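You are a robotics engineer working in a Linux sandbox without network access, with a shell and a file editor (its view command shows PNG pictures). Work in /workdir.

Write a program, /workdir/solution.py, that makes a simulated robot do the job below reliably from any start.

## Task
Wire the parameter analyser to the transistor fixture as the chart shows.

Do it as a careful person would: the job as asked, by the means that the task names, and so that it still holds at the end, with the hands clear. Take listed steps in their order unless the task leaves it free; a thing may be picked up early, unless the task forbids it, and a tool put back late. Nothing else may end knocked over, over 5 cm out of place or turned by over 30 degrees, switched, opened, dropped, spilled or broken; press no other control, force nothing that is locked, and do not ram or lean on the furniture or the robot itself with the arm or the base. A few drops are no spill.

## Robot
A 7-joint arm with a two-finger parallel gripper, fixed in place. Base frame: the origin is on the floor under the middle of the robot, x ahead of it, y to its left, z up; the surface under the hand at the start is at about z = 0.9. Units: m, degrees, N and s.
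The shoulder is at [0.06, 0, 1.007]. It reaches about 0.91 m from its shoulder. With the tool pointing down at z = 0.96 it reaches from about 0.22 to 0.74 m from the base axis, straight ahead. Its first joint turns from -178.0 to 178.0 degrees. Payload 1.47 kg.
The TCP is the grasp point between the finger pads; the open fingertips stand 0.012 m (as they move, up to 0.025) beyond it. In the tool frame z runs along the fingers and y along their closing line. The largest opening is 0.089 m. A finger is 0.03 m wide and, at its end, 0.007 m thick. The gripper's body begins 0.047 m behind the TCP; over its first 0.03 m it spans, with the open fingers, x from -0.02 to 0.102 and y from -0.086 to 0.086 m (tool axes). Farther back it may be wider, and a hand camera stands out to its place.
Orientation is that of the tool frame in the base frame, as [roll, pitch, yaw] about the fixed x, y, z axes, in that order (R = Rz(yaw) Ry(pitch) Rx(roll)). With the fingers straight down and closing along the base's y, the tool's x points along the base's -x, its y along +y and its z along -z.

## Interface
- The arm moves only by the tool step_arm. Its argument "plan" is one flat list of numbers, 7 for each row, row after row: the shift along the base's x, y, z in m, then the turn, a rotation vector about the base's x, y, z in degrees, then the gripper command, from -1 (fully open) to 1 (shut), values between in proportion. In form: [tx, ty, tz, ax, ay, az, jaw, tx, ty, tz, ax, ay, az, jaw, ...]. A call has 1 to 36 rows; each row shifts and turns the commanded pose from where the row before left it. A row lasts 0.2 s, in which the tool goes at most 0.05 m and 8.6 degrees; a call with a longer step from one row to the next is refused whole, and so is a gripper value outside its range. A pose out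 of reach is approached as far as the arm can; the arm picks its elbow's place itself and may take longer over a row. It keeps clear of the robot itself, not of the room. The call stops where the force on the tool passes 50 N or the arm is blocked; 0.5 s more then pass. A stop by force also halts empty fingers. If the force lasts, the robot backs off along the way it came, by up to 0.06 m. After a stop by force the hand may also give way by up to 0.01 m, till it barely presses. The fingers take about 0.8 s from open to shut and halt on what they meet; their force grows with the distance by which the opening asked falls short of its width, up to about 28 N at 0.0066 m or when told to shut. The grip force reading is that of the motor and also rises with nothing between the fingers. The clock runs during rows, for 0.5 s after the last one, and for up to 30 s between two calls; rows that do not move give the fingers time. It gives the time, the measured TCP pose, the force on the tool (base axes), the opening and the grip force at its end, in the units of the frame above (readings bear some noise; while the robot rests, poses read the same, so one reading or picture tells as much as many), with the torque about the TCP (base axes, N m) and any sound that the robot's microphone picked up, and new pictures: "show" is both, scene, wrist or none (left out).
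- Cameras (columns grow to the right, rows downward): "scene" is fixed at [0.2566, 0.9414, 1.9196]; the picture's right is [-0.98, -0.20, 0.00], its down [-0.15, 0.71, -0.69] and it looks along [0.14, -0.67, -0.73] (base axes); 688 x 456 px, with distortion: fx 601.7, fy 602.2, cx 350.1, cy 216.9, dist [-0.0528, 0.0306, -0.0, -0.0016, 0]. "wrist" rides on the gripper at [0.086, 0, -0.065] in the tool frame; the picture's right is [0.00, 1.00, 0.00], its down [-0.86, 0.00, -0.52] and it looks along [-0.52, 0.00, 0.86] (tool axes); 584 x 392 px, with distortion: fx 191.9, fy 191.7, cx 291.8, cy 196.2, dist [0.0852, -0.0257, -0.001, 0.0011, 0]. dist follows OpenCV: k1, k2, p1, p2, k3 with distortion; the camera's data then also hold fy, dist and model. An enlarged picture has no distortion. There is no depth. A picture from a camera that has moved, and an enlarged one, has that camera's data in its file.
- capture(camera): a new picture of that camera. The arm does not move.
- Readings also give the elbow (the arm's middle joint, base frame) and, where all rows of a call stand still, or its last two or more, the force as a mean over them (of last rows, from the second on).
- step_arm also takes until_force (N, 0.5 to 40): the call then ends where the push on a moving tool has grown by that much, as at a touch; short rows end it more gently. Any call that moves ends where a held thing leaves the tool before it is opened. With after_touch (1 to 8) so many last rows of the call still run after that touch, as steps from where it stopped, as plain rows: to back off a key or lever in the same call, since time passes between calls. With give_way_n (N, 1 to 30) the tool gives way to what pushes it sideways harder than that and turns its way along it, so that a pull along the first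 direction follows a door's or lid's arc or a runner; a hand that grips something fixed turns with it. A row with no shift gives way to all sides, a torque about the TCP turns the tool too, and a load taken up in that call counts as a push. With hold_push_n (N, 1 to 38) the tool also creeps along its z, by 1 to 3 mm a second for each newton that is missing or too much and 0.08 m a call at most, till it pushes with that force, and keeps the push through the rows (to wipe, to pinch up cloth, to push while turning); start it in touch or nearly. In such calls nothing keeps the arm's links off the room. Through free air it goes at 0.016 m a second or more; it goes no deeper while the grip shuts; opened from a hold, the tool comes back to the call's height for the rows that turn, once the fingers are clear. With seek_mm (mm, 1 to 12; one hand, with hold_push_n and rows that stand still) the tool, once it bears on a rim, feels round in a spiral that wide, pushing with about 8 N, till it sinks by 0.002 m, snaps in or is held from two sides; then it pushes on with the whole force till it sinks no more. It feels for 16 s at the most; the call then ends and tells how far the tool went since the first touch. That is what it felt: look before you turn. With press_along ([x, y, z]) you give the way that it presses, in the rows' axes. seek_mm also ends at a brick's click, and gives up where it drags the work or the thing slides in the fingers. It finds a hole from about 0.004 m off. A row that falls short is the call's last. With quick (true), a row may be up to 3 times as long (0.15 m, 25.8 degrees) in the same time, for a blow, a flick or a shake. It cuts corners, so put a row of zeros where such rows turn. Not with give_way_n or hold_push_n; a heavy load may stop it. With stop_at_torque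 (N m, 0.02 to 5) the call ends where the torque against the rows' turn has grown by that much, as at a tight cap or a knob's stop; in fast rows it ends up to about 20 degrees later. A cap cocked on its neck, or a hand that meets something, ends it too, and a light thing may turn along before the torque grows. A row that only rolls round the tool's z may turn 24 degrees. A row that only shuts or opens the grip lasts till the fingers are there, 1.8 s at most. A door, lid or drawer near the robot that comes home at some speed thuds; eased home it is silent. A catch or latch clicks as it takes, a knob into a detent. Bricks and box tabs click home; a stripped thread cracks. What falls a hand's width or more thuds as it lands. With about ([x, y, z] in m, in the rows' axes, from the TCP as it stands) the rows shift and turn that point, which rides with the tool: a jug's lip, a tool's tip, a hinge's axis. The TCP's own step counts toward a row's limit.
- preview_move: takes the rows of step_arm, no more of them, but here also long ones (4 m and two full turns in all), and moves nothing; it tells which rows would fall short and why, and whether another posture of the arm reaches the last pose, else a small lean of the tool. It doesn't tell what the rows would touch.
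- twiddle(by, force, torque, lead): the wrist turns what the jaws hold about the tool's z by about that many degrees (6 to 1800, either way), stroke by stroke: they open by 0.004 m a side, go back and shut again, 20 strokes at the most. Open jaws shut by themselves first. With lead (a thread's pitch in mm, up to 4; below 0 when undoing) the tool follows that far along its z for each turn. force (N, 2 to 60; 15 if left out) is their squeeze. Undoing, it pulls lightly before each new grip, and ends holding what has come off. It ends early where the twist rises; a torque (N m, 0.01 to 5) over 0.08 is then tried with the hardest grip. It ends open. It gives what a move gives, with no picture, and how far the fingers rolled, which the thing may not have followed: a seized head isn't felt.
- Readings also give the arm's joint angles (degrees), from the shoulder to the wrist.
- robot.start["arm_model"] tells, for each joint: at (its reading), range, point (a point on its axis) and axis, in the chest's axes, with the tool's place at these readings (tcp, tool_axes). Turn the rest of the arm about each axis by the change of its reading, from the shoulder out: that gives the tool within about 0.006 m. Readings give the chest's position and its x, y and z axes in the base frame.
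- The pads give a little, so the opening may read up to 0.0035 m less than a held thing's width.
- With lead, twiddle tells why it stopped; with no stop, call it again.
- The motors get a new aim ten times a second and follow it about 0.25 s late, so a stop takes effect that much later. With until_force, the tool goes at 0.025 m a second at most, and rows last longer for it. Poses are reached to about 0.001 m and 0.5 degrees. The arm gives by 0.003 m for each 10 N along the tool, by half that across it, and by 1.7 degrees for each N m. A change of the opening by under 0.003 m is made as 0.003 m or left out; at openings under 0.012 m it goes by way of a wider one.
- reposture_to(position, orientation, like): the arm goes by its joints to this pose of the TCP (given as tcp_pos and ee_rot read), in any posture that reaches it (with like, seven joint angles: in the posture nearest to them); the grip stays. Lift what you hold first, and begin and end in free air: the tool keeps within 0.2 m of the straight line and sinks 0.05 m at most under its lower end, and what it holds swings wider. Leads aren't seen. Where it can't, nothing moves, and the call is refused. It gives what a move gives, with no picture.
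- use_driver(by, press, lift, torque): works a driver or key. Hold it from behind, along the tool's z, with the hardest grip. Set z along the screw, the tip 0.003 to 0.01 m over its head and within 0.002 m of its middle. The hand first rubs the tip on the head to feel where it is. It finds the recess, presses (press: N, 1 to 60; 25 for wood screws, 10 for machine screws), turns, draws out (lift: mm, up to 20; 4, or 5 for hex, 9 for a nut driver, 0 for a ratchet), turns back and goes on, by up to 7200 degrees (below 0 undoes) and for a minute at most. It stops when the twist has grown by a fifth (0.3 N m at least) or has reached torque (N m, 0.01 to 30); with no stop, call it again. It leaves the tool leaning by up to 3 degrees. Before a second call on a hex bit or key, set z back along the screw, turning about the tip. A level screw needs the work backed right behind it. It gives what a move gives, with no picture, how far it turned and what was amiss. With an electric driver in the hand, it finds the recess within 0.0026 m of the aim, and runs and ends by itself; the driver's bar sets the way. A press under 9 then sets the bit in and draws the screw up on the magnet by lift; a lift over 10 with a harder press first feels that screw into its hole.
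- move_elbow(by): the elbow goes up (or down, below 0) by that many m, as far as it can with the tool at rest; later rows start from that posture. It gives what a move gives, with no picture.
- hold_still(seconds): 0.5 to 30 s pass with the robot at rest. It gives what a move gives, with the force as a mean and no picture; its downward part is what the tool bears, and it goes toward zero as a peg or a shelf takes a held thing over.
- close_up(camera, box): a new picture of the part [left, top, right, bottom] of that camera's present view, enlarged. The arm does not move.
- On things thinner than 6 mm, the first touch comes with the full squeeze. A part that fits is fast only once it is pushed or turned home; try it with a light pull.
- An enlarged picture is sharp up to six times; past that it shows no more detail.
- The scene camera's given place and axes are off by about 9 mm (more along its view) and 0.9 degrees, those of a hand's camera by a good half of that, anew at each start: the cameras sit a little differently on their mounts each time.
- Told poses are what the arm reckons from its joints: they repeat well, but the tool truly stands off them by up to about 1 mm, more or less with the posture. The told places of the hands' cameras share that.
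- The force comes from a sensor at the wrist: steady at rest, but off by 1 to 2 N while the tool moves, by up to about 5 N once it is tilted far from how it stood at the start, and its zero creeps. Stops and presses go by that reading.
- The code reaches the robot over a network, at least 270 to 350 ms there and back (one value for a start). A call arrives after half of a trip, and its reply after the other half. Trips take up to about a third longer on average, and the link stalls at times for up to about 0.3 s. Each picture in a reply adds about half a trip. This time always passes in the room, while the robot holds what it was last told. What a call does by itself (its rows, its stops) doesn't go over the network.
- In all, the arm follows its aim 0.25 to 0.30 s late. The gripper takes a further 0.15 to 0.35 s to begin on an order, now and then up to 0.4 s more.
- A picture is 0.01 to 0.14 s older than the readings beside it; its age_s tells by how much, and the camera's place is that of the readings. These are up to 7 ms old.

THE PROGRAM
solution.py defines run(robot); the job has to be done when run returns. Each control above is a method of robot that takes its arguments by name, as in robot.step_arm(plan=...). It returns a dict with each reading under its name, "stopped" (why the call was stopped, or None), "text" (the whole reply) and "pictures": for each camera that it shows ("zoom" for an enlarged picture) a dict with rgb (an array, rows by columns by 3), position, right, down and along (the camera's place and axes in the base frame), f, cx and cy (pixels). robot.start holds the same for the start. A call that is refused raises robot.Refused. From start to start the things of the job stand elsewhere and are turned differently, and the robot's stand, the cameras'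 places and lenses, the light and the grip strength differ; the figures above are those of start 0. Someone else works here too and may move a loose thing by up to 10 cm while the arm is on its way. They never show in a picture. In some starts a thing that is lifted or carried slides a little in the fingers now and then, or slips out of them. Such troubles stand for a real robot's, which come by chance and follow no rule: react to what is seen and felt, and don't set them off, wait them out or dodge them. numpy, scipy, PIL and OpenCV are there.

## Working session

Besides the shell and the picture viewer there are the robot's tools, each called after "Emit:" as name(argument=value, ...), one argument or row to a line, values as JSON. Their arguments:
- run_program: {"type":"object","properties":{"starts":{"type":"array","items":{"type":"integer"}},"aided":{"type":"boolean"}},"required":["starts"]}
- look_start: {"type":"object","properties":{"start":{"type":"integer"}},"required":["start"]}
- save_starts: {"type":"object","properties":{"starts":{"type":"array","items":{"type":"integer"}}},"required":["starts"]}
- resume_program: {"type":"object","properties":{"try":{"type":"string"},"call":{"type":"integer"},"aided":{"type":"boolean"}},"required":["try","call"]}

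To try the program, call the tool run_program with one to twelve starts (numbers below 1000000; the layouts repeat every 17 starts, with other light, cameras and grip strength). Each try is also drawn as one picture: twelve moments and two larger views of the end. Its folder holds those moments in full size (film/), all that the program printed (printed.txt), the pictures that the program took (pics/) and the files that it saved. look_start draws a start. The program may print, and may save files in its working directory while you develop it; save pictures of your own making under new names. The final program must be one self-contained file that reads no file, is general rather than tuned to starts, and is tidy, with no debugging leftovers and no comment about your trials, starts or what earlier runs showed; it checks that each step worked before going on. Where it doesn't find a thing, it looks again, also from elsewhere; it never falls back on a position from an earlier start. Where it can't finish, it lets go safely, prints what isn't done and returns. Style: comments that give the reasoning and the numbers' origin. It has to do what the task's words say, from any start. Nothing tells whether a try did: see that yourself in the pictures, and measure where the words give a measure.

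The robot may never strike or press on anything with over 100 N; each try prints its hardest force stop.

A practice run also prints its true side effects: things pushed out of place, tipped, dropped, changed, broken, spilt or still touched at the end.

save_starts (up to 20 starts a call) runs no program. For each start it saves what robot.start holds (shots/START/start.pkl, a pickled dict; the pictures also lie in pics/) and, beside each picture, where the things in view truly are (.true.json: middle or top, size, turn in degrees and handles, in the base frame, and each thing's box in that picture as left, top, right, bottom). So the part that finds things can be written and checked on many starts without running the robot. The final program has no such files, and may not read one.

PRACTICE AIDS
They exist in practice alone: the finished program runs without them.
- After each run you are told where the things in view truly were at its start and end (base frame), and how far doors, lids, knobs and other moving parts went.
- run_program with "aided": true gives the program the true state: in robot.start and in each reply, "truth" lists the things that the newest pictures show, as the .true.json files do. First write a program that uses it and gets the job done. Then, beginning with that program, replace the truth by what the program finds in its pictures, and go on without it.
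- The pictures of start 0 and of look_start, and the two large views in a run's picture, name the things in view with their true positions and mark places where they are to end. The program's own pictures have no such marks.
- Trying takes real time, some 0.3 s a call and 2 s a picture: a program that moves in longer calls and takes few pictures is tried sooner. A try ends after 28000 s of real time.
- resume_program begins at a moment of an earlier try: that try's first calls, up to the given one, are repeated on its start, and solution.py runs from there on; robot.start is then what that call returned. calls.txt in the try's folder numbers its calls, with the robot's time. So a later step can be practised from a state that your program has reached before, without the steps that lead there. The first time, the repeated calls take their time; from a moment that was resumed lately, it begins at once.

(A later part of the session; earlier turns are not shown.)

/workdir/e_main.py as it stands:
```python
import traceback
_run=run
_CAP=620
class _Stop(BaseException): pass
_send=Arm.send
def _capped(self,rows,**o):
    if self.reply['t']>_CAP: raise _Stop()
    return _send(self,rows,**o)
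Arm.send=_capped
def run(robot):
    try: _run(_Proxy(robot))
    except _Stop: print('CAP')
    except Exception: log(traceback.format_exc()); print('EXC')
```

```bash
cd /workdir && ls && cat mk.sh && wc -l src/*.py && grep -n "_CAP" e_main.py && mkdir -p bak && cp -r src bak/src_062 && ./mk.sh final && python3 unused.py; awk 'length>120' solution.py | head; wc -l solution.py
```

```text
__pycache__
ba1.py
bak
dv.py
e_cord.py
e_free.py
e_lift.py
e_main.py
e_nudge.py
e_pad.py
e_peel.py
e_res.py
e_step.py
e_survey.py
e_tip.py
e_under.py
e_x.py
e_y.py
exp1.py
exp2.py
exp3.py
exp4.py
exp5.py
ih.py
k2.py
kin.py
lg.py
lib.py
m1.py
m2.py
m3.py
m4.py
m5.py
mk.sh
mont.py
old_f_work.py
old_g_free_prop.py
old_h_free_one.py
old_h_free_two.py
pics
pu.py
runs
shots
sk.py
sm.py
solution.py
src
start0
strip.py
t1.py
t10.py
t11.py
t12.py
t13.py
t14.py
t15.py
t16.py
t17.py
t18.py
t19.py
t2.py
t20.py
t21.py
t22.py
t23.py
t24.py
t25.py
t26.py
t27.py
t28.py
t29.py
t3.py
t30.py
t31.py
t32.py
t33.py
t34.py
t35.py
t36.py
t37.py
t38.py
t39.py
t4.py
t40.py
t41.py
t42.py
t43.py
t44.py
t45.py
t46.py
t5.py
t50.py
t51.py
t52.py
t53.py
t54.py
t55.py
t56.py
t57.py
t58.py
t59.py
t6.py
t60.py
t7.py
t8.py
t9.py
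t_find.py
unused.py
v
#!/bin/sh
# usage: mk.sh [experiment.py]  (dev build) ; mk.sh final
cd /workdir
if [ "$1" = final ]; then python3 strip.py; else cat src/[a-z]_*.py src/dev.py $1 > solution.py; fi
python3 -m py_compile solution.py && wc -l solution.py
   130 src/a_geometry.py
   206 src/b_arm.py
   188 src/c_boxes.py
   132 src/d_bench.py
    27 src/dev.py
   216 src/e_plugs.py
   445 src/f_handle.py
   367 src/g_wire.py
   178 src/h_free.py
   125 src/i_chart.py
    32 src/j_main.py
  2046 total
3:_CAP=620
7:    if self.reply['t']>_CAP: raise _Stop()
1972 solution.py
unused run
undefined top self
undefined top across
undefined top body
undefined top ends
undefined top along
undefined top side
1972 solution.py
```

```bash
cd /workdir && cat src/a_geometry.py src/b_arm.py src/j_main.py e_main.py src/dev.py
```

```text
"""Wire the parameter analyser to the transistor fixture as the wiring chart shows."""
from itertools import combinations, islice, product

import cv2
import numpy as np
from scipy import ndimage
from scipy.optimize import least_squares
from scipy.spatial.transform import Rotation

UP = np.array([0.0, 0.0, 1.0])
MAX_OPENING = 0.089


class Trouble(Exception):
    """A step did not work; the text says which."""


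# ---------------------------------------------------------------- geometry

def heading(azimuth):
    """The level unit vector at this azimuth (degrees from the base's x)."""
    return np.array([np.cos(np.radians(azimuth)), np.sin(np.radians(azimuth)), 0.0])


def azimuth_of(vector):
    return float(np.degrees(np.arctan2(vector[1], vector[0])))


def wrap(angle):
    return (angle + 180.0) % 360.0 - 180.0


def turn(axis, angle):
    return Rotation.from_rotvec(np.asarray(axis, float) * angle, degrees=True).as_matrix()


def lean(azimuth, tilt):
    """Tool axes with the camera's side toward the azimuth and the fingers tilted that way."""
    a, t = heading(azimuth), np.radians(tilt)
    z = a * np.sin(t) - UP * np.cos(t)
    x = a * np.cos(t) + UP * np.sin(t)
    return np.column_stack([x, np.cross(z, x), z])


def stations(first, last, most_turn, most_shift=np.inf):
    """Poses (place, axes) evenly spread over the straight way from one pose to another, ending with that."""
    shift, rotation = last[0] - first[0], Rotation.from_matrix(last[1] @ first[1].T).as_rotvec(degrees=True)
    count = int(max(np.linalg.norm(shift) / most_shift, np.linalg.norm(rotation) / most_turn)) + 1
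    return [(first[0] + share * shift, turn(rotation, share) @ first[1]) for share in np.arange(1, count + 1) / count]


def level_grid(centre, azimuth, half_length, half_width, cell):
    """Points of a level patch, laid out as seen from above with the azimuth at the top."""
    rows, columns = (int(round(h / cell)) for h in (half_length, half_width))
    ahead = -cell * np.arange(-rows, rows + 1)[:, None, None]
    left = -cell * np.arange(-columns, columns + 1)[None, :, None]
    return centre + ahead * heading(azimuth) + left * heading(azimuth + 90)


def grid_point(grid, row, column):
    return grid[0, 0] + row * (grid[1, 0] - grid[0, 0]) + column * (grid[0, 1] - grid[0, 0])


def peak(score):
    """Row, column (to a part of a cell, by a parabola) and value of a map's highest point."""
    i, j = np.unravel_index(np.argmax(score), score.shape)

    def offset(line, k):
        if not 0 < k < len(line) - 1:
            return 0.0
        bend = line[k - 1] - 2 * line[k] + line[k + 1]
        return 0.5 * (line[k - 1] - line[k + 1]) / bend if bend < 0 else 0.0

    return i + offset(score[:, j], i), j + offset(score[i], j), float(score[i, j])


def correlate(image, template, mask=None):
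    """Normalised correlation; flat places, where it is undefined, count as no match."""
    score = cv2.matchTemplate(np.float32(image), np.float32(template), cv2.TM_CCOEFF_NORMED,
                              mask=None if mask is None else np.float32(mask))
    return np.where(np.abs(np.nan_to_num(score, nan=9.0)) <= 1.001, score, 0.0)


# ---------------------------------------------------------------- cameras

# The hand camera's place and axes (right, down, along) in the tool frame, from the data sheet.
CAMERA_PLACE = np.array([0.0861, 0.0, -0.0655])
CAMERA_SQUINT = 31.12
CAMERA_AXES = turn([0, 1, 0], -CAMERA_SQUINT) @ turn(UP, 90)


class View:
    """A picture with its camera. mount is the true camera's shift and turn from the told one,
    and on_hand the told one's place in the tool frame."""

    def __init__(self, picture, mount, on_hand=CAMERA_PLACE):
        self.picture = picture
        self.rgb = picture["rgb"]
        self.focal = np.array([picture["f"], picture.get("fy", picture["f"])])
        self.middle = np.array([picture["cx"], picture["cy"]])
        self.dist = np.array(picture.get("dist", np.zeros(5)), float)
        told = np.column_stack([picture["right"], picture["down"], picture["along"]])
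        told = Rotation.from_matrix(told).as_matrix()
        self.place = picture["position"] + told @ mount[:3]
        self.axes = told @ Rotation.from_rotvec(mount[3:]).as_matrix()
        # The told camera pose is steadier than the TCP reading, so it serves as the tool's pose.
        self.tool_axes = told @ CAMERA_AXES.T
        self.tcp = picture["position"] - self.tool_axes @ on_hand

    def project(self, points):
        local = (np.asarray(points) - self.place) @ self.axes
        depth = np.maximum(local[..., 2], 1e-6)
        x, y = local[..., 0] / depth, local[..., 1] / depth
        k1, k2, p1, p2, _ = self.dist
        r2 = x * x + y * y
        scale = 1 + k1 * r2 + k2 * r2 * r2
        bent = np.stack([x * scale + 2 * p1 * x * y + p2 * (r2 + 2 * x * x),
                         y * scale + p1 * (r2 + 2 * y * y) + 2 * p2 * x * y], -1)
        # Beyond the picture's corners the distortion polynomial folds back.
        return np.where((r2 < 3.2)[..., None], bent * self.focal + self.middle, -1000.0)

    def sample(self, points):
        """The colours seen at a grid of points, and which of them lie in the picture."""
        pixels = np.float32(self.project(points))
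        limit = np.array(self.rgb.shape[1::-1]) - 2
        colours = cv2.remap(self.rgb, pixels[..., 0], pixels[..., 1], cv2.INTER_CUBIC,
                            borderMode=cv2.BORDER_REPLICATE)
        return np.float32(colours), ((pixels >= 1) & (pixels <= limit)).all(-1)


# ---------------------------------------------------------------- the arm

class Arm:
    """Moves the tool through absolute poses; keeps the commanded pose, which the rows shift."""

    def __init__(self, robot):
        self.robot = robot
        self.reply = robot.start
        self.lens = robot.start["pictures"]["wrist"]
        self.mount, self.on_hand = np.zeros(6), CAMERA_PLACE
        self.opening = robot.start["gripper_width"]
        self.heard = ""
        self.take_reading()

    def take_reading(self, view=None):
        """Go on from where the tool is. The readings' noise is about 1 mm at the fingertips,
        so before fine work this is done with a picture, whose pose has none."""
        self.place, self.axes = (view.tcp, view.tool_axes) if view else (self.tcp, self.tool_axes)

    @property
    def tcp(self):
        return np.array(self.reply["tcp_pos"])

    @property
    def tool_axes(self):
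        return Rotation.from_euler("xyz", self.reply["ee_rot"], degrees=True).as_matrix()

    @property
    def force(self):
        return np.array(self.reply["wrist_force"])

    @property
    def width(self):
        return self.reply["gripper_width"]

    @property
    def joints(self):
        return np.array(self.reply["joint angles"])

    def send(self, rows, **options):
        """Run rows of (shift, turn); True if they all ran."""
        jaw = float(np.clip(1 - 2 * self.opening / MAX_OPENING, -1, 1))
        for first in range(0, len(rows), 36):
            part = rows[first:first + 36]
            plan = [float(number) for row in part for number in (*row, jaw)]
            self.reply = self.robot.step_arm(plan=plan, **options)
            self.heard += str(self.reply.get("heard") or "")
            for row in part:
                self.place = self.place + row[:3]
                self.axes = Rotation.from_rotvec(row[3:], degrees=True).as_matrix() @ self.axes
            # Rows that fall short are not reported as a stop, but leave the tool elsewhere too.
            short = "out of reach" in self.reply["text"] or np.linalg.norm(self.tcp - self.place) > 0.04
            if self.reply["stopped"] or short:
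                self.take_reading()
                return False
        return True

    def move(self, *poses, step=0.04, **options):
        """Go straight from pose to pose (place, axes); True if nothing stopped the arm."""
        rows, place, axes = [], self.place, self.axes
        for next_place, next_axes in poses:
            shift = next_place - place
            rotation = Rotation.from_matrix(next_axes @ axes.T).as_rotvec(degrees=True)
            count = int(np.ceil(max(np.linalg.norm(shift) / step, np.linalg.norm(rotation) / 8, 1)))
            rows += [np.r_[shift, rotation] / count] * count
            place, axes = next_place, next_axes
        return self.send(rows, **options)

    def shift(self, by, **options):
        return self.move((self.place + by, self.axes), **options)

    def grip(self, opening, **options):
        self.opening = opening
        self.send([np.zeros(6)], **options)

    def reposture(self, place, axes, joints):
        """Go by the joints, which also undoes any twisted posture; True if the arm could."""
        angles = Rotation.from_matrix(axes).as_euler("xyz", degrees=True)
        try:
            self.reply = self.robot.reposture_to(position=[float(v) for v in place],
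                                                 orientation=[float(v) for v in angles],
                                                 like=[float(v) for v in joints])
        except self.robot.Refused:
            return False
        self.take_reading()
        return not self.reply["stopped"]

    def view(self, picture):
        return View(picture, self.mount, self.on_hand)

    def look(self):
        return self.view(self.robot.capture(camera="wrist")["pictures"]["wrist"])

    def expected_view(self):
        """The hand camera as it stands now, for aiming a close-up."""
        right, down, along = (self.tool_axes @ CAMERA_AXES).T
        place = self.tcp + self.tool_axes @ self.on_hand
        return self.view(dict(self.lens, position=place, right=right, down=down, along=along))

    def look_at(self, points):
        """A close-up that holds these points, at most six times enlarged (no sharper beyond)."""
        pixels = self.expected_view().project(np.reshape(points, (-1, 3)))
        size = np.array(self.lens["rgb"].shape[1::-1], float)
        low, high = np.clip(pixels.min(0), 0, size), np.clip(pixels.max(0), 0, size)
        half = size / 2 * max(((high - low) / size).max(), 1 / 6)
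        middle = np.clip((low + high) / 2, half, size - half)
        box = [int(round(v)) for v in (*(middle - half), *(middle + half))]
        return self.view(self.robot.close_up(camera="wrist", box=box)["pictures"]["zoom"])


def camera_pose(place, azimuth, tilt):
    """The tool pose that puts the hand camera here, looking tilt degrees from straight down."""
    axes = lean(azimuth, tilt + CAMERA_SQUINT)
    return place - axes @ CAMERA_PLACE, axes


def hand_blocks(opening):
    """The hand as blocks (x, y and z ranges in the tool frame), measured from pictures of it."""
    w = opening / 2
    finger = [(-0.016, 0.016, w, w + 0.007, -0.021, 0.024),
              (-0.008, 0.008, w, w + 0.014, -0.021, 0.013),
              (-0.014, 0.014, w, w + 0.018, -0.030, -0.016),
              (-0.007, 0.007, w, w + 0.035, -0.046, -0.028),
              (-0.008, 0.008, w, w + 0.053, -0.068, -0.042)]
    body = [(-0.025, 0.025, -0.053, 0.053, -0.080, -0.047),
            (-0.038, 0.038, -0.053, 0.053, -0.155, -0.080),
            (-0.058, -0.035, -0.013, 0.013, -0.126, -0.086),
            (0.020, 0.102, -0.020, 0.020, -0.095, -0.050),
            (-0.050, 0.050, -0.050, 0.050, -0.300, -0.155)]
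    return finger + [(x0, x1, -y1, -y0, z0, z1) for x0, x1, y0, y1, z0, z1 in finger] + body


def block_points(block, spacing):
    spans = [np.linspace(low, high, int((high - low) / spacing) + 2) for low, high in np.reshape(block, (3, 2))]
    return np.stack(np.meshgrid(*spans), -1).reshape(-1, 3)


# The camera mast on the robot's own stand, and how far the elbow's middle must keep from it.
MAST, MAST_CLEARANCE = np.array([-0.095, 0.16]), 0.125


class Chain:
    """The arm's joints, to foresee the postures that a path will bring."""

    def __init__(self, start):
        model = start["arm_model"]
        chest, chest_axes = np.array(start["chest position"]), np.array(start["chest axes"]).T
        self.zero, self.limits = np.array(model["at"]), np.array(model["range"])
        self.points = chest + np.array(model["point"]) @ chest_axes.T
        self.directions = np.array(model["axis"]) @ chest_axes.T
        self.tcp = chest + chest_axes @ model["tcp"]
        self.axes = chest_axes @ np.array(model["tool_axes"]).T

    def forward(self, joints):
        turns = Rotation.from_rotvec(self.directions * (joints - self.zero)[:, None], degrees=True).as_matrix()
        rotation, shift, points, directions = np.eye(3), np.zeros(3), [], []
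        for point, direction, own in zip(self.points, self.directions, turns):
            points.append(rotation @ point + shift)
            directions.append(rotation @ direction)
            rotation = rotation @ own
            shift = points[-1] - rotation @ point
        return rotation @ self.tcp + shift, rotation @ self.axes, np.array(points), np.array(directions)

    def reach(self, joints, place, axes):
        """The joints for a pose by the least motion, which is how the arm chooses too; or None."""
        for _ in range(25):
            tcp, tool, points, directions = self.forward(joints)
            error = np.r_[place - tcp, Rotation.from_matrix(axes @ tool.T).as_rotvec()]
            if np.abs(error).max() < 0.001:
                return joints
            jacobian = np.vstack([np.cross(directions, tcp - points).T, directions.T])
            change = jacobian.T @ np.linalg.solve(jacobian @ jacobian.T + 1e-4 * np.eye(6), error)
            joints = joints + np.degrees(change) * min(1.0, 0.3 / np.abs(change).max())
        return None

    def strain(self, joints, poses, floor):
        """How awkward the way through these poses is: under 1 it is safe, and 0 is easy."""
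        worst = 0.0
        for pose in poses:
            for station in stations(self.forward(joints)[:2], pose, 14, 0.06):
                joints = self.reach(joints, *station)
                if joints is None:
                    return np.inf
                elbow = self.forward(joints)[2][2:4]
                margin = np.minimum(joints - self.limits[:, 0], self.limits[:, 1] - joints).min()
                worst = max(worst, 1 - (margin - 6) / 24, 1 - (elbow[:, 2].min() - floor - 0.17) / 0.1,
                            1 - (np.linalg.norm(elbow[:, :2] - MAST, axis=1).min() - MAST_CLEARANCE) / 0.05)
        return worst

    def best_posture(self, poses, floor):
        """The strain and the joints of the best elbow swing to begin these poses with."""
        place, axes = poses[0]
        bearing = azimuth_of(place)
        roll = wrap(bearing - azimuth_of(axes[:, 0]))
        best = (np.inf, None)
        for swing in (0, 25, -25, 50, -50, 80, -80):
            joints = self.reach(np.array([bearing + swing, -30, -swing, 100, 0, 80, roll]), place, axes)
            if joints is not None:
                strain = self.strain(joints, poses, floor) + abs(swing) / 500
                if strain < best[0]:
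                    best = (strain, joints)
            if best[0] < 0.25:
                break
        return best


# ---------------------------------------------------------------- the job

def wire_as_charted(worker):
    """Do the job; gives the connections (colour, box, socket) that are still open."""
    worker.survey()
    chart = read_chart(worker)
    log('CHART', chart)
    ends = [(colour, box, index) for colour, *sockets in chart for box, index in zip(worker.boxes, sockets)]
    on_top = worker.layering()
    worker.free_leads(ends)
    for _ in range(3):
        worker.wire(worker.in_order(ends, on_top))
        worker.overlook()
        for box in worker.boxes:
            for index in worker.inspect(box):
                del box.plugged[index]
        still_open = [(colour, box, index) for colour, box, index in ends if index not in box.plugged]
        if not still_open:
            break
    return still_open


def run(robot):
    worker = Freer(Arm(robot))
    try:
        missing = [f"the {colour} lead is not in {box.socket_name(index)}"
                   for colour, box, index in wire_as_charted(worker)] + worker.faults
    except (Trouble, robot.Refused) as trouble:
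        missing = [f"the wiring is unfinished, because {trouble}"]
    worker.withdraw()
    worker.go_over()
    print("Not done: " + "; ".join(missing) if missing else "All seven leads are wired as the chart shows.")
import traceback
_run=run
_CAP=620
class _Stop(BaseException): pass
_send=Arm.send
def _capped(self,rows,**o):
    if self.reply['t']>_CAP: raise _Stop()
    return _send(self,rows,**o)
Arm.send=_capped
def run(robot):
    try: _run(_Proxy(robot))
    except _Stop: print('CAP')
    except Exception: log(traceback.format_exc()); print('EXC')


# ---- dev only
_LOG = open('log.txt', 'w')
def log(*a):
    print(*a, file=_LOG, flush=True)
_CALLS = [0]
class _Proxy:
    def __init__(s, robot): s.r = robot; s.start = robot.start; s.Refused = robot.Refused
    def __getattr__(s, name):
        f = getattr(s.r, name)
        def call(**kw):
            _CALLS[0] += 1
            try: r = f(**kw)
            except s.r.Refused as e:
                log('   .', _CALLS[0], name, 'REFUSED', e); raise
            if 'tcp_pos' in r and name not in ('capture', 'close_up'):
                extra=[l for l in r['text'].split('\n') if l.split(':')[0] not in ('t','tcp_pos','ee_rot','wrist_force','moment','gripper_width','grip_force','joint angles','elbow','chest position','chest axes','mean force') and 'joints allow' not in l and not l.startswith('stopped') and 'picture' not in l]
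                log('   .', _CALLS[0], name[:4], r['t'], r['tcp_pos'], 'F', r['wrist_force'], 'w', r['gripper_width'], 'q', [int(v) for v in r['joint angles']], (r['stopped'] or '')[:60], *extra, '[pic]' if r.get('pictures') else '')
            else: log('   .', _CALLS[0], name, kw.get('camera'))
            return r
        return call
np.set_printoptions(precision=4, suppress=True, linewidth=200)
def scene_zoom(w, point, half=150):
    v = View(w.arm.robot.start['pictures']['scene'], np.zeros(6)); u = v.project(point); H, W = v.rgb.shape[:2]; hv = half * H / W
    x = np.clip(u[0], half, W - half); y = np.clip(u[1], hv, H - hv)
    w.arm.robot.close_up(camera='scene', box=[int(x - half), int(y - hv), int(x + half), int(y + hv)])
```

```bash
cd /workdir && cat src/f_handle.py
```

```text
# ---------------------------------------------------------------- handling leads on the table

# The hand takes a lying plug leaning this far toward its pin. Turned by a right angle, it then
# leans 40 degrees the other way with the pin down, and the cord leaves freely beside the fingers.
PICK_TILT = 50
# The finger corner that is lowest in that lean, and the place along the plug where it goes.
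FINGER_CORNER, CORNER_ALONG = np.array([-0.015, 0.0, 0.024]), -0.010
# What the opening reads with a plug gripped squarely, with one gripped anyhow, and with a cord.
SQUARE_HOLD, ANY_HOLD, CORD_HOLD = (0.0115, 0.0142), (0.010, 0.03), (0.0012, 0.0045)
# A bent cord may keep its plug rolled onto an edge. Held from edge to edge, it goes in just as well.
ROLLED_HOLD = (SQUARE_HOLD[0], 0.019)
# A free lead drags with under 1 N and the reading strays by 2 N; a box turns from 6 N on.
MOST_PULL = 4.5
# On a cord, a box's corner mostly gives way at 20 to 25 N; only where it doesn't is it pushed harder.
NUDGE_LIMITS = (28, 30, 32, 34, 36)
# A box has to end within 5 cm of its place, and one push shifts its middle by up to 15 mm.
MOST_SHIFT = 0.027
# A plug nearer than this to the line of the boxes' faces may have its cord under their edge.
TUCKED = 0.04
# How far a plug can lie from the socket of its other end with some slack left in the 0.6 m cord.
TETHER = 0.48


class Grasp:
    """A way to take what lies at a point of the table: the hand leans by tilt toward the azimuth,
    is rolled about that direction, and sets its lowest corner down this far along from the point."""

    def __init__(self, point, azimuth, tilt=PICK_TILT, roll=0, opening=0.022, along=CORNER_ALONG):
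        self.point, self.azimuth, self.tilt, self.roll = point, azimuth, tilt, roll
        self.opening, self.along = opening, along

    def pose(self, height=0.0, point=None, swing=0.0):
        """The tool's pose at this height over the grasp, or over another point and swung round."""
        way = heading(self.azimuth + swing)
        axes = turn(way, self.roll) @ lean(self.azimuth + swing, self.tilt)
        # Rolled, one finger's outer edge meets the table first.
        height += (self.opening / 2 + 0.007) * abs(np.sin(np.radians(self.roll)))
        return (self.point if point is None else point) + self.along * way + UP * height - axes @ FINGER_CORNER, axes

    def meets(self, points, margin=0.0015):
        """Which of these points lie in the fingers or between them."""
        place, axes = self.pose()
        x, y, z = ((points - place) @ axes).T
        return np.any([(np.abs(x) < wide + margin) & (np.abs(y) < outer + margin) & (z < end + margin)
                       for _, wide, _, outer, _, end in hand_blocks(self.opening)[:2]], axis=0)


class Handler(Bench):
    """Finds leads on the table, takes them up and lays them down. side is +1 for left, -1 for right."""

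    def __init__(self, arm):
        super().__init__(arm)
        self.map = None
        # What the last close look showed of the other leads: their plugs, and points of their cords.
        self.plugs_near, self.cords_near = [], np.zeros((0, 3))
        self.tried_places, self.failed_grasps, self.false_plugs = [], [], []
        # Where a lead last slipped out, and whether one has lately caught on something.
        self.lost_at, self.snagged = arm.tcp, False

    def on_table(self, point):
        return np.r_[point[:2], self.table]

    def room(self, points):
        """Level distance from the nearer box."""
        return np.min([box.outside(points) for box in self.boxes], axis=0)

    def in_front(self, points):
        """Distance in front of the line of the nearer box's face."""
        analyser, fixture = self.boxes
        return -BOX_FRONT - np.where(analyser.outside(points) < fixture.outside(points),
                                     analyser.local(points)[..., 0], fixture.local(points)[..., 0])

    def beyond(self, points):
        """Distance outward from the boxes' outer sides, below 0 within their span."""
        analyser, fixture = self.boxes
        return np.maximum(analyser.local(points)[..., 1], -fixture.local(points)[..., 1]) - BOX_HALF_WIDTH

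    def seated_ends(self, colour):
        return [(box, index) for box in self.boxes for index, plugged in box.plugged.items() if plugged == colour]

    def tries(self, point, within=0.015):
        """How often a lead has been taken at this point; if it lies there still, another way is due."""
        return sum(np.linalg.norm((point - place)[:2]) < within for place in self.tried_places)

    def clearance(self, pose, opening):
        """How far the hand in this pose keeps from the boxes and the plugs that stand in them."""
        points = pose[0] + np.vstack([block_points(block, 0.01) for block in hand_blocks(opening)]) @ pose[1].T
        gaps = []
        for box in self.boxes:
            over = box.local(points)[:, 2]
            gaps.append(np.maximum(box.outside(points), over).min())
            for index in box.plugged:
                aside = np.linalg.norm((points - box.socket(index))[:, :2], axis=1)
                gaps.append(np.maximum(aside - 0.009, over - STANDING_HEIGHT).min())
        return min(gaps)

    def can_go(self, *poses):
        return self.chain.strain(self.arm.joints, poses, self.table) < 1

    def stage(self, *poses):
        """Take, high over the bench, the posture from which these poses go best; True if there is one."""
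        start = self.high_pose(azimuth_of(poses[0][1][:, 0]))
        strain, joints = self.chain.best_posture([start, *poses], self.table)
        log('strain', strain)
        return strain < 1 and self.arm.reposture(*start, joints)

    def withdraw(self):
        """Let go and lift the hand clear of everything."""
        arm = self.arm
        if arm.opening == 0.0:
            arm.grip(arm.width + 0.011)
        arm.shift(UP * max(self.table + 0.24 - arm.place[2], 0.0))

    def persist(self, step, attempts):
        """Repeat a step until it goes through; True if it did."""
        for _ in range(attempts):
            try:
                step()
                return True
            except (Trouble, self.arm.robot.Refused):
                log('TROUBLE', __import__('sys').exc_info()[1])
                self.withdraw()
        return False

    # -------- looking

    def overlook(self, aside=0.0):
        """From above: check the boxes, and map the table with a sharper picture of each half."""
        self.arm.opening = 0.012
        self.go_over()
        self.arm.move(self.high_pose(self.azimuth, aside))
        view = self.arm.look()
        if self.follow_boxes(view):
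            self.arm.move(self.high_pose(self.azimuth, aside))
            view = self.arm.look()
        level = UP * (self.table + PLUG_WIDTH / 2)
        halves = [self.arm.look_at([self.ahead * ahead + self.left * left * side + level
                                    for ahead in (0.26, 0.68) for left in (-0.03, 0.57)]) for side in (1, -1)]
        grid = level_grid(self.ahead * 0.5 + level, self.azimuth, 0.32, 0.62, 0.0015)
        self.map = Patch([view, *halves], grid, self.hidden)

    def mapped_plugs(self, colour):
        """What the map shows of this colour's plugs in front of the boxes or beside them, best first."""
        # A stretch of cord scores about 0.5, tape on the floor up to 0.65, and a plug over 0.7.
        least = np.where(self.map.on_bench(0.01), 0.5, 0.68)
        return [plug for plug in find_plugs(self.map, colour, 0.002, 0.5)
                if plug.score > self.map.at(least, plug.centre) and self.room(plug.centre) < 0.45
                and self.in_front(plug.centre) > -(BOX_FRONT + BOX_BACK) * (self.beyond(plug.centre) > 0)]

    def look_down(self, point, azimuth, half, then=()):
        """The table round a point from close above, in a posture that suits the poses to come; or None."""
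        point = self.on_table(point) + UP * 0.008
        for toward, tilt, after in ((azimuth, 0, then), (azimuth, 0, ()),
                                    (self.azimuth, 0, ()), (self.azimuth, 25, ())):
            # The fingertips show just below the picture's middle, so the aim is a little short.
            aim = point - 0.012 * heading(toward)
            pose = camera_pose(aim - max(0.21, 2.2 * half) * lean(toward, tilt)[:, 2], toward, tilt)
            if self.clearance(pose, 0.012) > 0.015 and self.stage(pose, *after) and self.arm.move(pose):
                grid = level_grid(point, toward, half, 1.45 * half, half / 120)
                view = self.arm.look_at(grid[::len(grid) - 1, ::grid.shape[1] - 1])
                self.arm.take_reading(view)
                return Patch([view], grid, self.hidden)
        return None

    def plugs_in(self, patch, colour):
        """The plugs of this colour in a close look; black and white ones must show their pin."""
        plugs = [plug for plug in find_plugs(patch, colour, 0.0007, 0.6 if colour in HUES else 0.5)
                 if colour in HUES or patch.shows_pin(plug)]
        # A plug's relief and cord, with their shadow, can pass for a second plug that points backward.
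        return [plug for rank, plug in enumerate(plugs)
                if all(np.linalg.norm(plug.centre - better.point(-0.03)) > 0.025 for better in plugs[:rank])]

    def is_tucked(self, plug):
        return self.in_front(plug.centre) < TUCKED and self.tries(plug.centre) < 3

    def locate(self, colour, side, then):
        """A lying plug of this colour, seen from close by, or None. A tucked one comes first, since
        pulling at its other end would jam it against a box; then the one on this side."""
        def merit(plug):
            doubts = sum(other.colour == colour and np.linalg.norm(other.centre - plug.centre) < 0.02
                         for other in self.false_plugs)
            return (min(plug.score, 0.75) + 0.15 * side * (plug.centre @ self.left)
                    + 0.2 * self.is_tucked(plug) * (plug.score > 0.6)
                    + 0.3 * self.map.at(bench, plug.centre) - 0.15 * doubts)

        for aside in (0.0, 0.2 * side, -0.2 * side):
            self.overlook(aside)
            bench = self.map.on_bench(0.0)
            plugs = self.mapped_plugs(colour)
            log('rough', [(p.centre, round(p.azimuth, 1), round(p.score, 2)) for p in plugs[:4]])
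            for rough in sorted(plugs, key=merit, reverse=True)[:3]:
                patch = self.look_down(rough.centre, rough.azimuth, 0.06, then(rough))
                found = [plug for plug in (self.plugs_in(patch, colour) if patch else [])
                         if np.linalg.norm(plug.centre - rough.centre) < 0.035]
                log('close', [(p.centre, round(p.azimuth, 1), round(p.score, 2)) for p in found[:2]])
                if found:
                    self.plugs_near = [plug for other in COLOURS for plug in self.plugs_in(patch, other)
                                       if np.linalg.norm(plug.centre - found[0].centre) > 0.008]
                    self.cords_near = patch.foreign(colour)
                    log('others', [(p.colour, p.centre, round(p.azimuth, 1), round(p.score, 2)) for p in self.plugs_near])
                    return found[0]
                self.false_plugs.append(rough)
                self.withdraw()
        return None

    # -------- taking

    def promising(self, grasp):
        """Whether the hand has room for a grasp, and none like it has failed."""
        tops = [np.minimum(plug.top(), [np.inf, np.inf, self.table + PLUG_WIDTH]) for plug in self.plugs_near]
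        failed = any(np.linalg.norm(grasp.point - other.point) < 0.005 and abs(wrap(grasp.azimuth - other.azimuth)) < 15
                     for other in self.failed_grasps)
        return (not failed and self.clearance(grasp.pose(), grasp.opening) > 0.005
                and not any(grasp.meets(top).any() for top in tops))

    def crowding(self, grasp):
        """About how many millimetres of other leads' cords lie under the fingertips or between them."""
        points = self.cords_near * [1, 1, 0] + UP * (self.table + CORD_WIDTH)
        return len(np.unique(np.rint(points[grasp.meets(points)] * 1000), axis=0)) / (CORD_WIDTH * 1000)

    def plug_grasps(self, plug, firm):
        """Grasps of a plug, best first. One that lies skew to the fingers squares itself as they shut.
        A firm grasp is good for plugging in; the others hold less, but do to move the plug."""
        def awkwardness(choice):
            flip, tilt, roll, skew = choice
            # Rolled far, one finger only catches the plug's upper edge.
            return flip / 180 + abs(tilt - PICK_TILT) / 60 + (roll / 7) ** 2 + abs(skew) / 10

        choices = (product([0], [PICK_TILT], [0], range(-30, 31, 10)) if firm else
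                   product((0, 180), (60, PICK_TILT, 30, 15, 0), (0, 10, -10, 15, -15, 20, -20), range(-40, 41, 10)))
        for flip, tilt, roll, skew in sorted(choices, key=awkwardness):
            for opening in (0.022, 0.019):
                yield Grasp(self.on_table(plug.centre), plug.azimuth + flip + skew, tilt, roll,
                            opening + 0.0004 * abs(skew))

    def cord_grasp(self, colour, near, apart=0.0):
        """A pinch of this colour's cord as near to a point as there is room, but this far from it; or None."""
        self.go_over()
        patch = self.look_down(near, self.azimuth, 0.11)
        if not patch:
            return None
        self.plugs_near, self.cords_near = [], patch.foreign(colour)
        choices = []
        for point, azimuth in list(zip(*find_cord(patch, colour)))[::6]:
            distance = np.linalg.norm((point - near)[:2])
            for flip in (0, 180) if distance > apart and self.room(point) > 0.02 else ():
                grasp = Grasp(self.on_table(point), azimuth + flip, 0, 0, 0.013, FINGER_CORNER[0])
                # Another cord under the fingertips would hold them off the table.
                choices.append((distance + 0.01 * min(self.crowding(grasp), 12) + 0.1 * self.tries(point)
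                                + abs(wrap(grasp.azimuth - self.azimuth)) * 1e-4, grasp))
        for _, grasp in sorted(choices, key=lambda choice: choice[0]):
            if self.promising(grasp) and self.can_go(grasp.pose(0.07), grasp.pose()):
                log('cord grasp', grasp.point, grasp.azimuth, len(choices))
                return grasp
        return None

    def take(self, grasp, hold, flatten=False):
        """Feel for the table, shut the fingers and check the opening; gives the view at that moment."""
        arm = self.arm
        log('take', grasp.point, 'az', round(grasp.azimuth), 'tilt', grasp.tilt, 'roll', grasp.roll, 'open', grasp.opening, 'crowding', round(self.crowding(grasp), 1))
        self.tried_places.append(grasp.point)
        arm.opening = grasp.opening
        if arm.move(grasp.pose(0.07), grasp.pose(0.022)):
            arm.move(grasp.pose(-0.005), step=0.003, until_force=3)
        landed = (arm.tcp - grasp.pose()[0])[2]
        log('landed', round(landed * 1000, 1))
        # On a neighbouring cord the fingers still reach the plug; on a plug they don't.
        if landed < 0.007:
            # A cord that lies close beside the plug would come along, so the fingers shut above it.
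            low = landed < 0.003 and hold is not CORD_HOLD
            raised = low and (flatten or self.crowding(grasp) > 3)
            arm.shift(UP * (0.0007 + CORD_WIDTH * raised))
            arm.grip(0.0, show="wrist")
            if arm.width > hold[1] and low and not raised:
                arm.grip(grasp.opening)
                arm.shift(UP * CORD_WIDTH)
                arm.grip(0.0, show="wrist")
            log('width', arm.width)
            if hold[0] < arm.width < hold[1]:
                if flatten:
                    # A plug that stands nose-down on its bent cord turns flat between the pads.
                    before = arm.tcp  # dev
                    arm.shift(-UP * 0.008, step=0.001, until_force=14, show="wrist")
                    log('flattened', ((before - arm.tcp)[2] * 1000).round(1), arm.force)
                view = arm.view(arm.reply["pictures"]["wrist"])
                if flatten:
                    arm.shift(UP * 0.004)
                return view
        self.failed_grasps.append(grasp)
        raise Trouble("the fingers did not get hold of the lead")

    def carry(self, *poses, step=0.025, **options):
        """Move with a lead in the fingers; True if nothing stopped the arm."""
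        arrived = self.arm.move(*poses, step=step, **options)
        if self.arm.width < CORD_HOLD[0]:
            self.lost_at = self.arm.tcp
            raise Trouble("the lead slipped out")
        return arrived

    def draw(self, *poses):
        """Carry a lead that may catch on something; False if it did, and then the pull is eased."""
        arm, start = self.arm, self.arm.place
        for pose in poses:
            # The force reading strays by up to 5 N as the hand turns, so a wide turn takes several calls.
            for station in stations((arm.place, arm.axes), pose, 24):
                if not self.carry(station, step=0.02, until_force=MOST_PULL):
                    log('caught', arm.force, arm.tcp)
                    self.snagged, back = True, (start - arm.place) * [1, 1, 0]
                    arm.shift(back * 0.01 / max(np.linalg.norm(back), 0.01))
                    return False
        return True

    def lay_down(self, grasp, point, swing=0.0):
        """Set the held lead down at a point, or short of it where its cord comes taut."""
        self.draw(grasp.pose(0.03, point, swing))
        self.arm.shift(UP * (grasp.pose(-0.003)[0] - self.arm.place)[2], step=0.004, until_force=2.5)
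        self.withdraw()

    # -------- making room

    def free_place(self, plug, azimuth):
        """The least cluttered place nearby for a plug that is to lie at this azimuth."""
        grid, cell = self.map.grid, self.map.cell
        down, right = cell * np.mgrid[-30:31, -30:31]
        c, s = np.cos(np.radians(azimuth - self.map.azimuth)), np.sin(np.radians(azimuth - self.map.azimuth))
        window = np.float32((np.abs(down * c + right * s) < 0.035) & (np.abs(down * s - right * c) < 0.02))
        cover = np.maximum(self.map.anything(), 0.3 * ~self.map.seen)
        clutter = cv2.filter2D(np.float32(cover), -1, window / window.sum())
        way = (grid - plug.centre) * [1, 1, 0]
        distance = np.linalg.norm(way, axis=-1)
        # The hand needs 9 cm in front of the boxes.
        allowed = (self.in_front(grid) > 0.09) & (self.in_front(grid) < 0.24) & (distance > 0.04)
        allowed &= self.map.on_bench(0.06) & (self.beyond(grid) < max(self.beyond(plug.centre), 0.04))
        for box, index in self.seated_ends(plug.colour):
            allowed &= np.linalg.norm((grid - box.socket(index))[..., :2], axis=-1) < TETHER
        # The open fingers need 5 cm beside other plugs, and where a grasp has been tried it may fail again.
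        taken = [other.centre for colour in COLOURS for other in self.mapped_plugs(colour)[:2]] + self.tried_places[-3:]
        near = np.min([np.linalg.norm((grid - point)[..., :2], axis=-1) for point in [plug.centre, *taken]], axis=0)
        # Pushed backward, the cord would buckle and tip the plug.
        backward = np.maximum(-way @ heading(azimuth), 0)
        cost = 3 * clutter + distance + 1.5 * backward + ramp(near, 0.055, 0.03) + 10 * ~allowed
        return self.on_table(grid[np.unravel_index(np.argmin(cost), cost.shape)])

    def relocate(self, plug):
        """Move a plug to where the hand can take it firmly: by its body, or else by its cord."""
        # It lies best along the bench, pointing away from where the rest of its lead is.
        seated = [box for box, _ in self.seated_ends(plug.colour)]
        side = (1 if seated[0] is self.boxes[1] else -1) if seated else np.sign(wrap(plug.azimuth - self.azimuth))
        error = wrap(self.azimuth + 90 * side - plug.azimuth)
        swing = np.clip(error - np.clip(error, -15, 15), -75, 75)
        place = self.free_place(plug, plug.azimuth + swing)
        log('relocate to', place, 'swing', swing, 'failures', self.tries(plug.centre))
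        grasps = filter(self.promising, self.plug_grasps(plug, False))
        for grasp in islice(grasps, 30 if self.tries(plug.centre) % 3 < 2 else 0):
            poses = grasp.pose(0.07), grasp.pose(), grasp.pose(0.03, place, swing)
            if self.can_go(*poses) or self.stage(*poses):
                self.take(grasp, ANY_HOLD)
                break
        else:
            self.withdraw()
            self.tried_places.append(plug.centre)
            grasp = self.cord_grasp(plug.colour, plug.point(-0.02), 0.035)
            if not grasp:
                self.withdraw()
                return self.haul(plug.colour)
            self.take(grasp, CORD_HOLD)
            # Near its plug the cord is stiff enough to take the plug along.
            place, swing = self.on_table(grasp.point + place - plug.centre), 0.0
        # Straight out from the boxes first, so as not to cut a corner.
        out = grasp.point - self.ahead * max(0.06 - self.in_front(grasp.point), 0.0)
        self.draw(grasp.pose(0.006), grasp.pose(0.02, out), grasp.pose(0.03, place, swing))
        self.lay_down(grasp, place, swing)

    def haul(self, colour):
        """Draw a lead into the open by its cord, when its plug is hidden, lies on a box or hangs off
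        the table; False if no place is left at which to try that."""
        anchors = [box.socket(index) for box, index in self.seated_ends(colour)] or [box.centre for box in self.boxes]
        goal = self.on_table(np.mean(anchors, axis=0) - self.ahead * (BOX_FRONT + 0.17))
        points = find_cord(self.map, colour)[0]
        points = points[(self.in_front(points) > 0.05) & (self.map.at(self.map.on_bench(0.04), points) > 0.5)]
        # What is farthest from the goal is nearest to the loose end. Places that led to nothing are passed over.
        points = [point for point in points if not self.tries(point, 0.05)]
        if not points:
            return False
        self.tried_places.append(max(points, key=lambda point: min(np.linalg.norm(point - goal), TETHER)))
        grasp = self.cord_grasp(colour, self.tried_places[-1])
        if not grasp:
            return False
        self.take(grasp, CORD_HOLD)
        # Held high, the cord draws its plug over whatever else stands on the box.
        self.draw(grasp.pose(0.04), grasp.pose(0.14, (grasp.point + goal) / 2), grasp.pose(0.1, goal))
        self.lay_down(grasp, goal)
        return True

    # -------- a box that stands on a cord

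    def front_strip(self, box):
        """The table along a box's face, seen from the front, and how far left each of its columns lies."""
        self.go_over()
        self.face(self.on_table(box.point(-BOX_FRONT, 0.0)), self.azimuth, 25, 0.3)
        middle = self.on_table(box.point(-BOX_FRONT - 0.05, 0.0)) + UP * 0.002
        grid = level_grid(middle, box.azimuth, 0.05, BOX_HALF_WIDTH + 0.02, 0.0008)
        view = self.arm.look_at(grid[::len(grid) - 1, ::grid.shape[1] - 1])
        return Patch([view], grid, lambda view, points: box.outside(points) < 0.001), box.local(grid[0])[:, 1]

    def pinched_side(self, box, colours):
        """The side at which a cord of these colours runs under a box's front edge; 0 if none does."""
        patch, across = self.front_strip(box)
        within = np.abs(across) < BOX_HALF_WIDTH
        for colour in colours:
            found = patch.paint(colour) > 0.5
            touching = (found & (box.outside(patch.grid) < 0.003)).any(axis=0) & within
            if touching.any(): log('touching', box.name, colour, touching.sum() * patch.cell, across[touching][[0, -1]])  # dev
            # A cord that only hangs down the face covers less than this.
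            if touching.sum() * patch.cell > 0.008:
                # It goes on under the box on the side where it is no longer seen.
                stretches, _ = ndimage.label((touching | ~found.any(axis=0)) & within)
                return np.sign(across[np.isin(stretches, stretches[touching])].mean())
        return 0

    def nudge(self, box, side, limit):
        """Push a corner of a box back by about 2 cm. The fingers slide up its face meanwhile,
        so that their friction takes weight off the cord."""
        arm, axes = self.arm, lean(box.azimuth, 30)
        tip = axes @ (FINGER_CORNER * [-1, 1, 1])
        start, end = ((box.point(back - BOX_FRONT, side * (BOX_HALF_WIDTH - 0.023)) - UP * below - tip, axes)
                      for back, below in ((-0.008, 0.028), (0.028, 0.008)))
        above = (start[0] + UP * 0.08 - self.ahead * 0.03, axes)
        arm.opening = PLUG_WIDTH
        if not (self.stage(above, start, end) and arm.move(above) and arm.move(start, step=0.01, until_force=4)):
            raise Trouble(f"the face of the {box.name} is out of reach")
        arm.move(end, step=0.0012, until_force=limit)
        log('nudged', side, arm.force, arm.tcp - end[0])
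        arm.move(start, above, step=0.02)
        self.overlook()

    def unpinch(self, box, colours):
        """Push a box off any cord of these colours that it stands on, as far as it may leave its place."""
        for limit in NUDGE_LIMITS:
            side = np.linalg.norm(box.centre - box.home) < MOST_SHIFT and self.pinched_side(box, colours)
            log('pinch', side)
            if not (side and self.persist(lambda: self.nudge(box, side, limit), 1)):
                return
```

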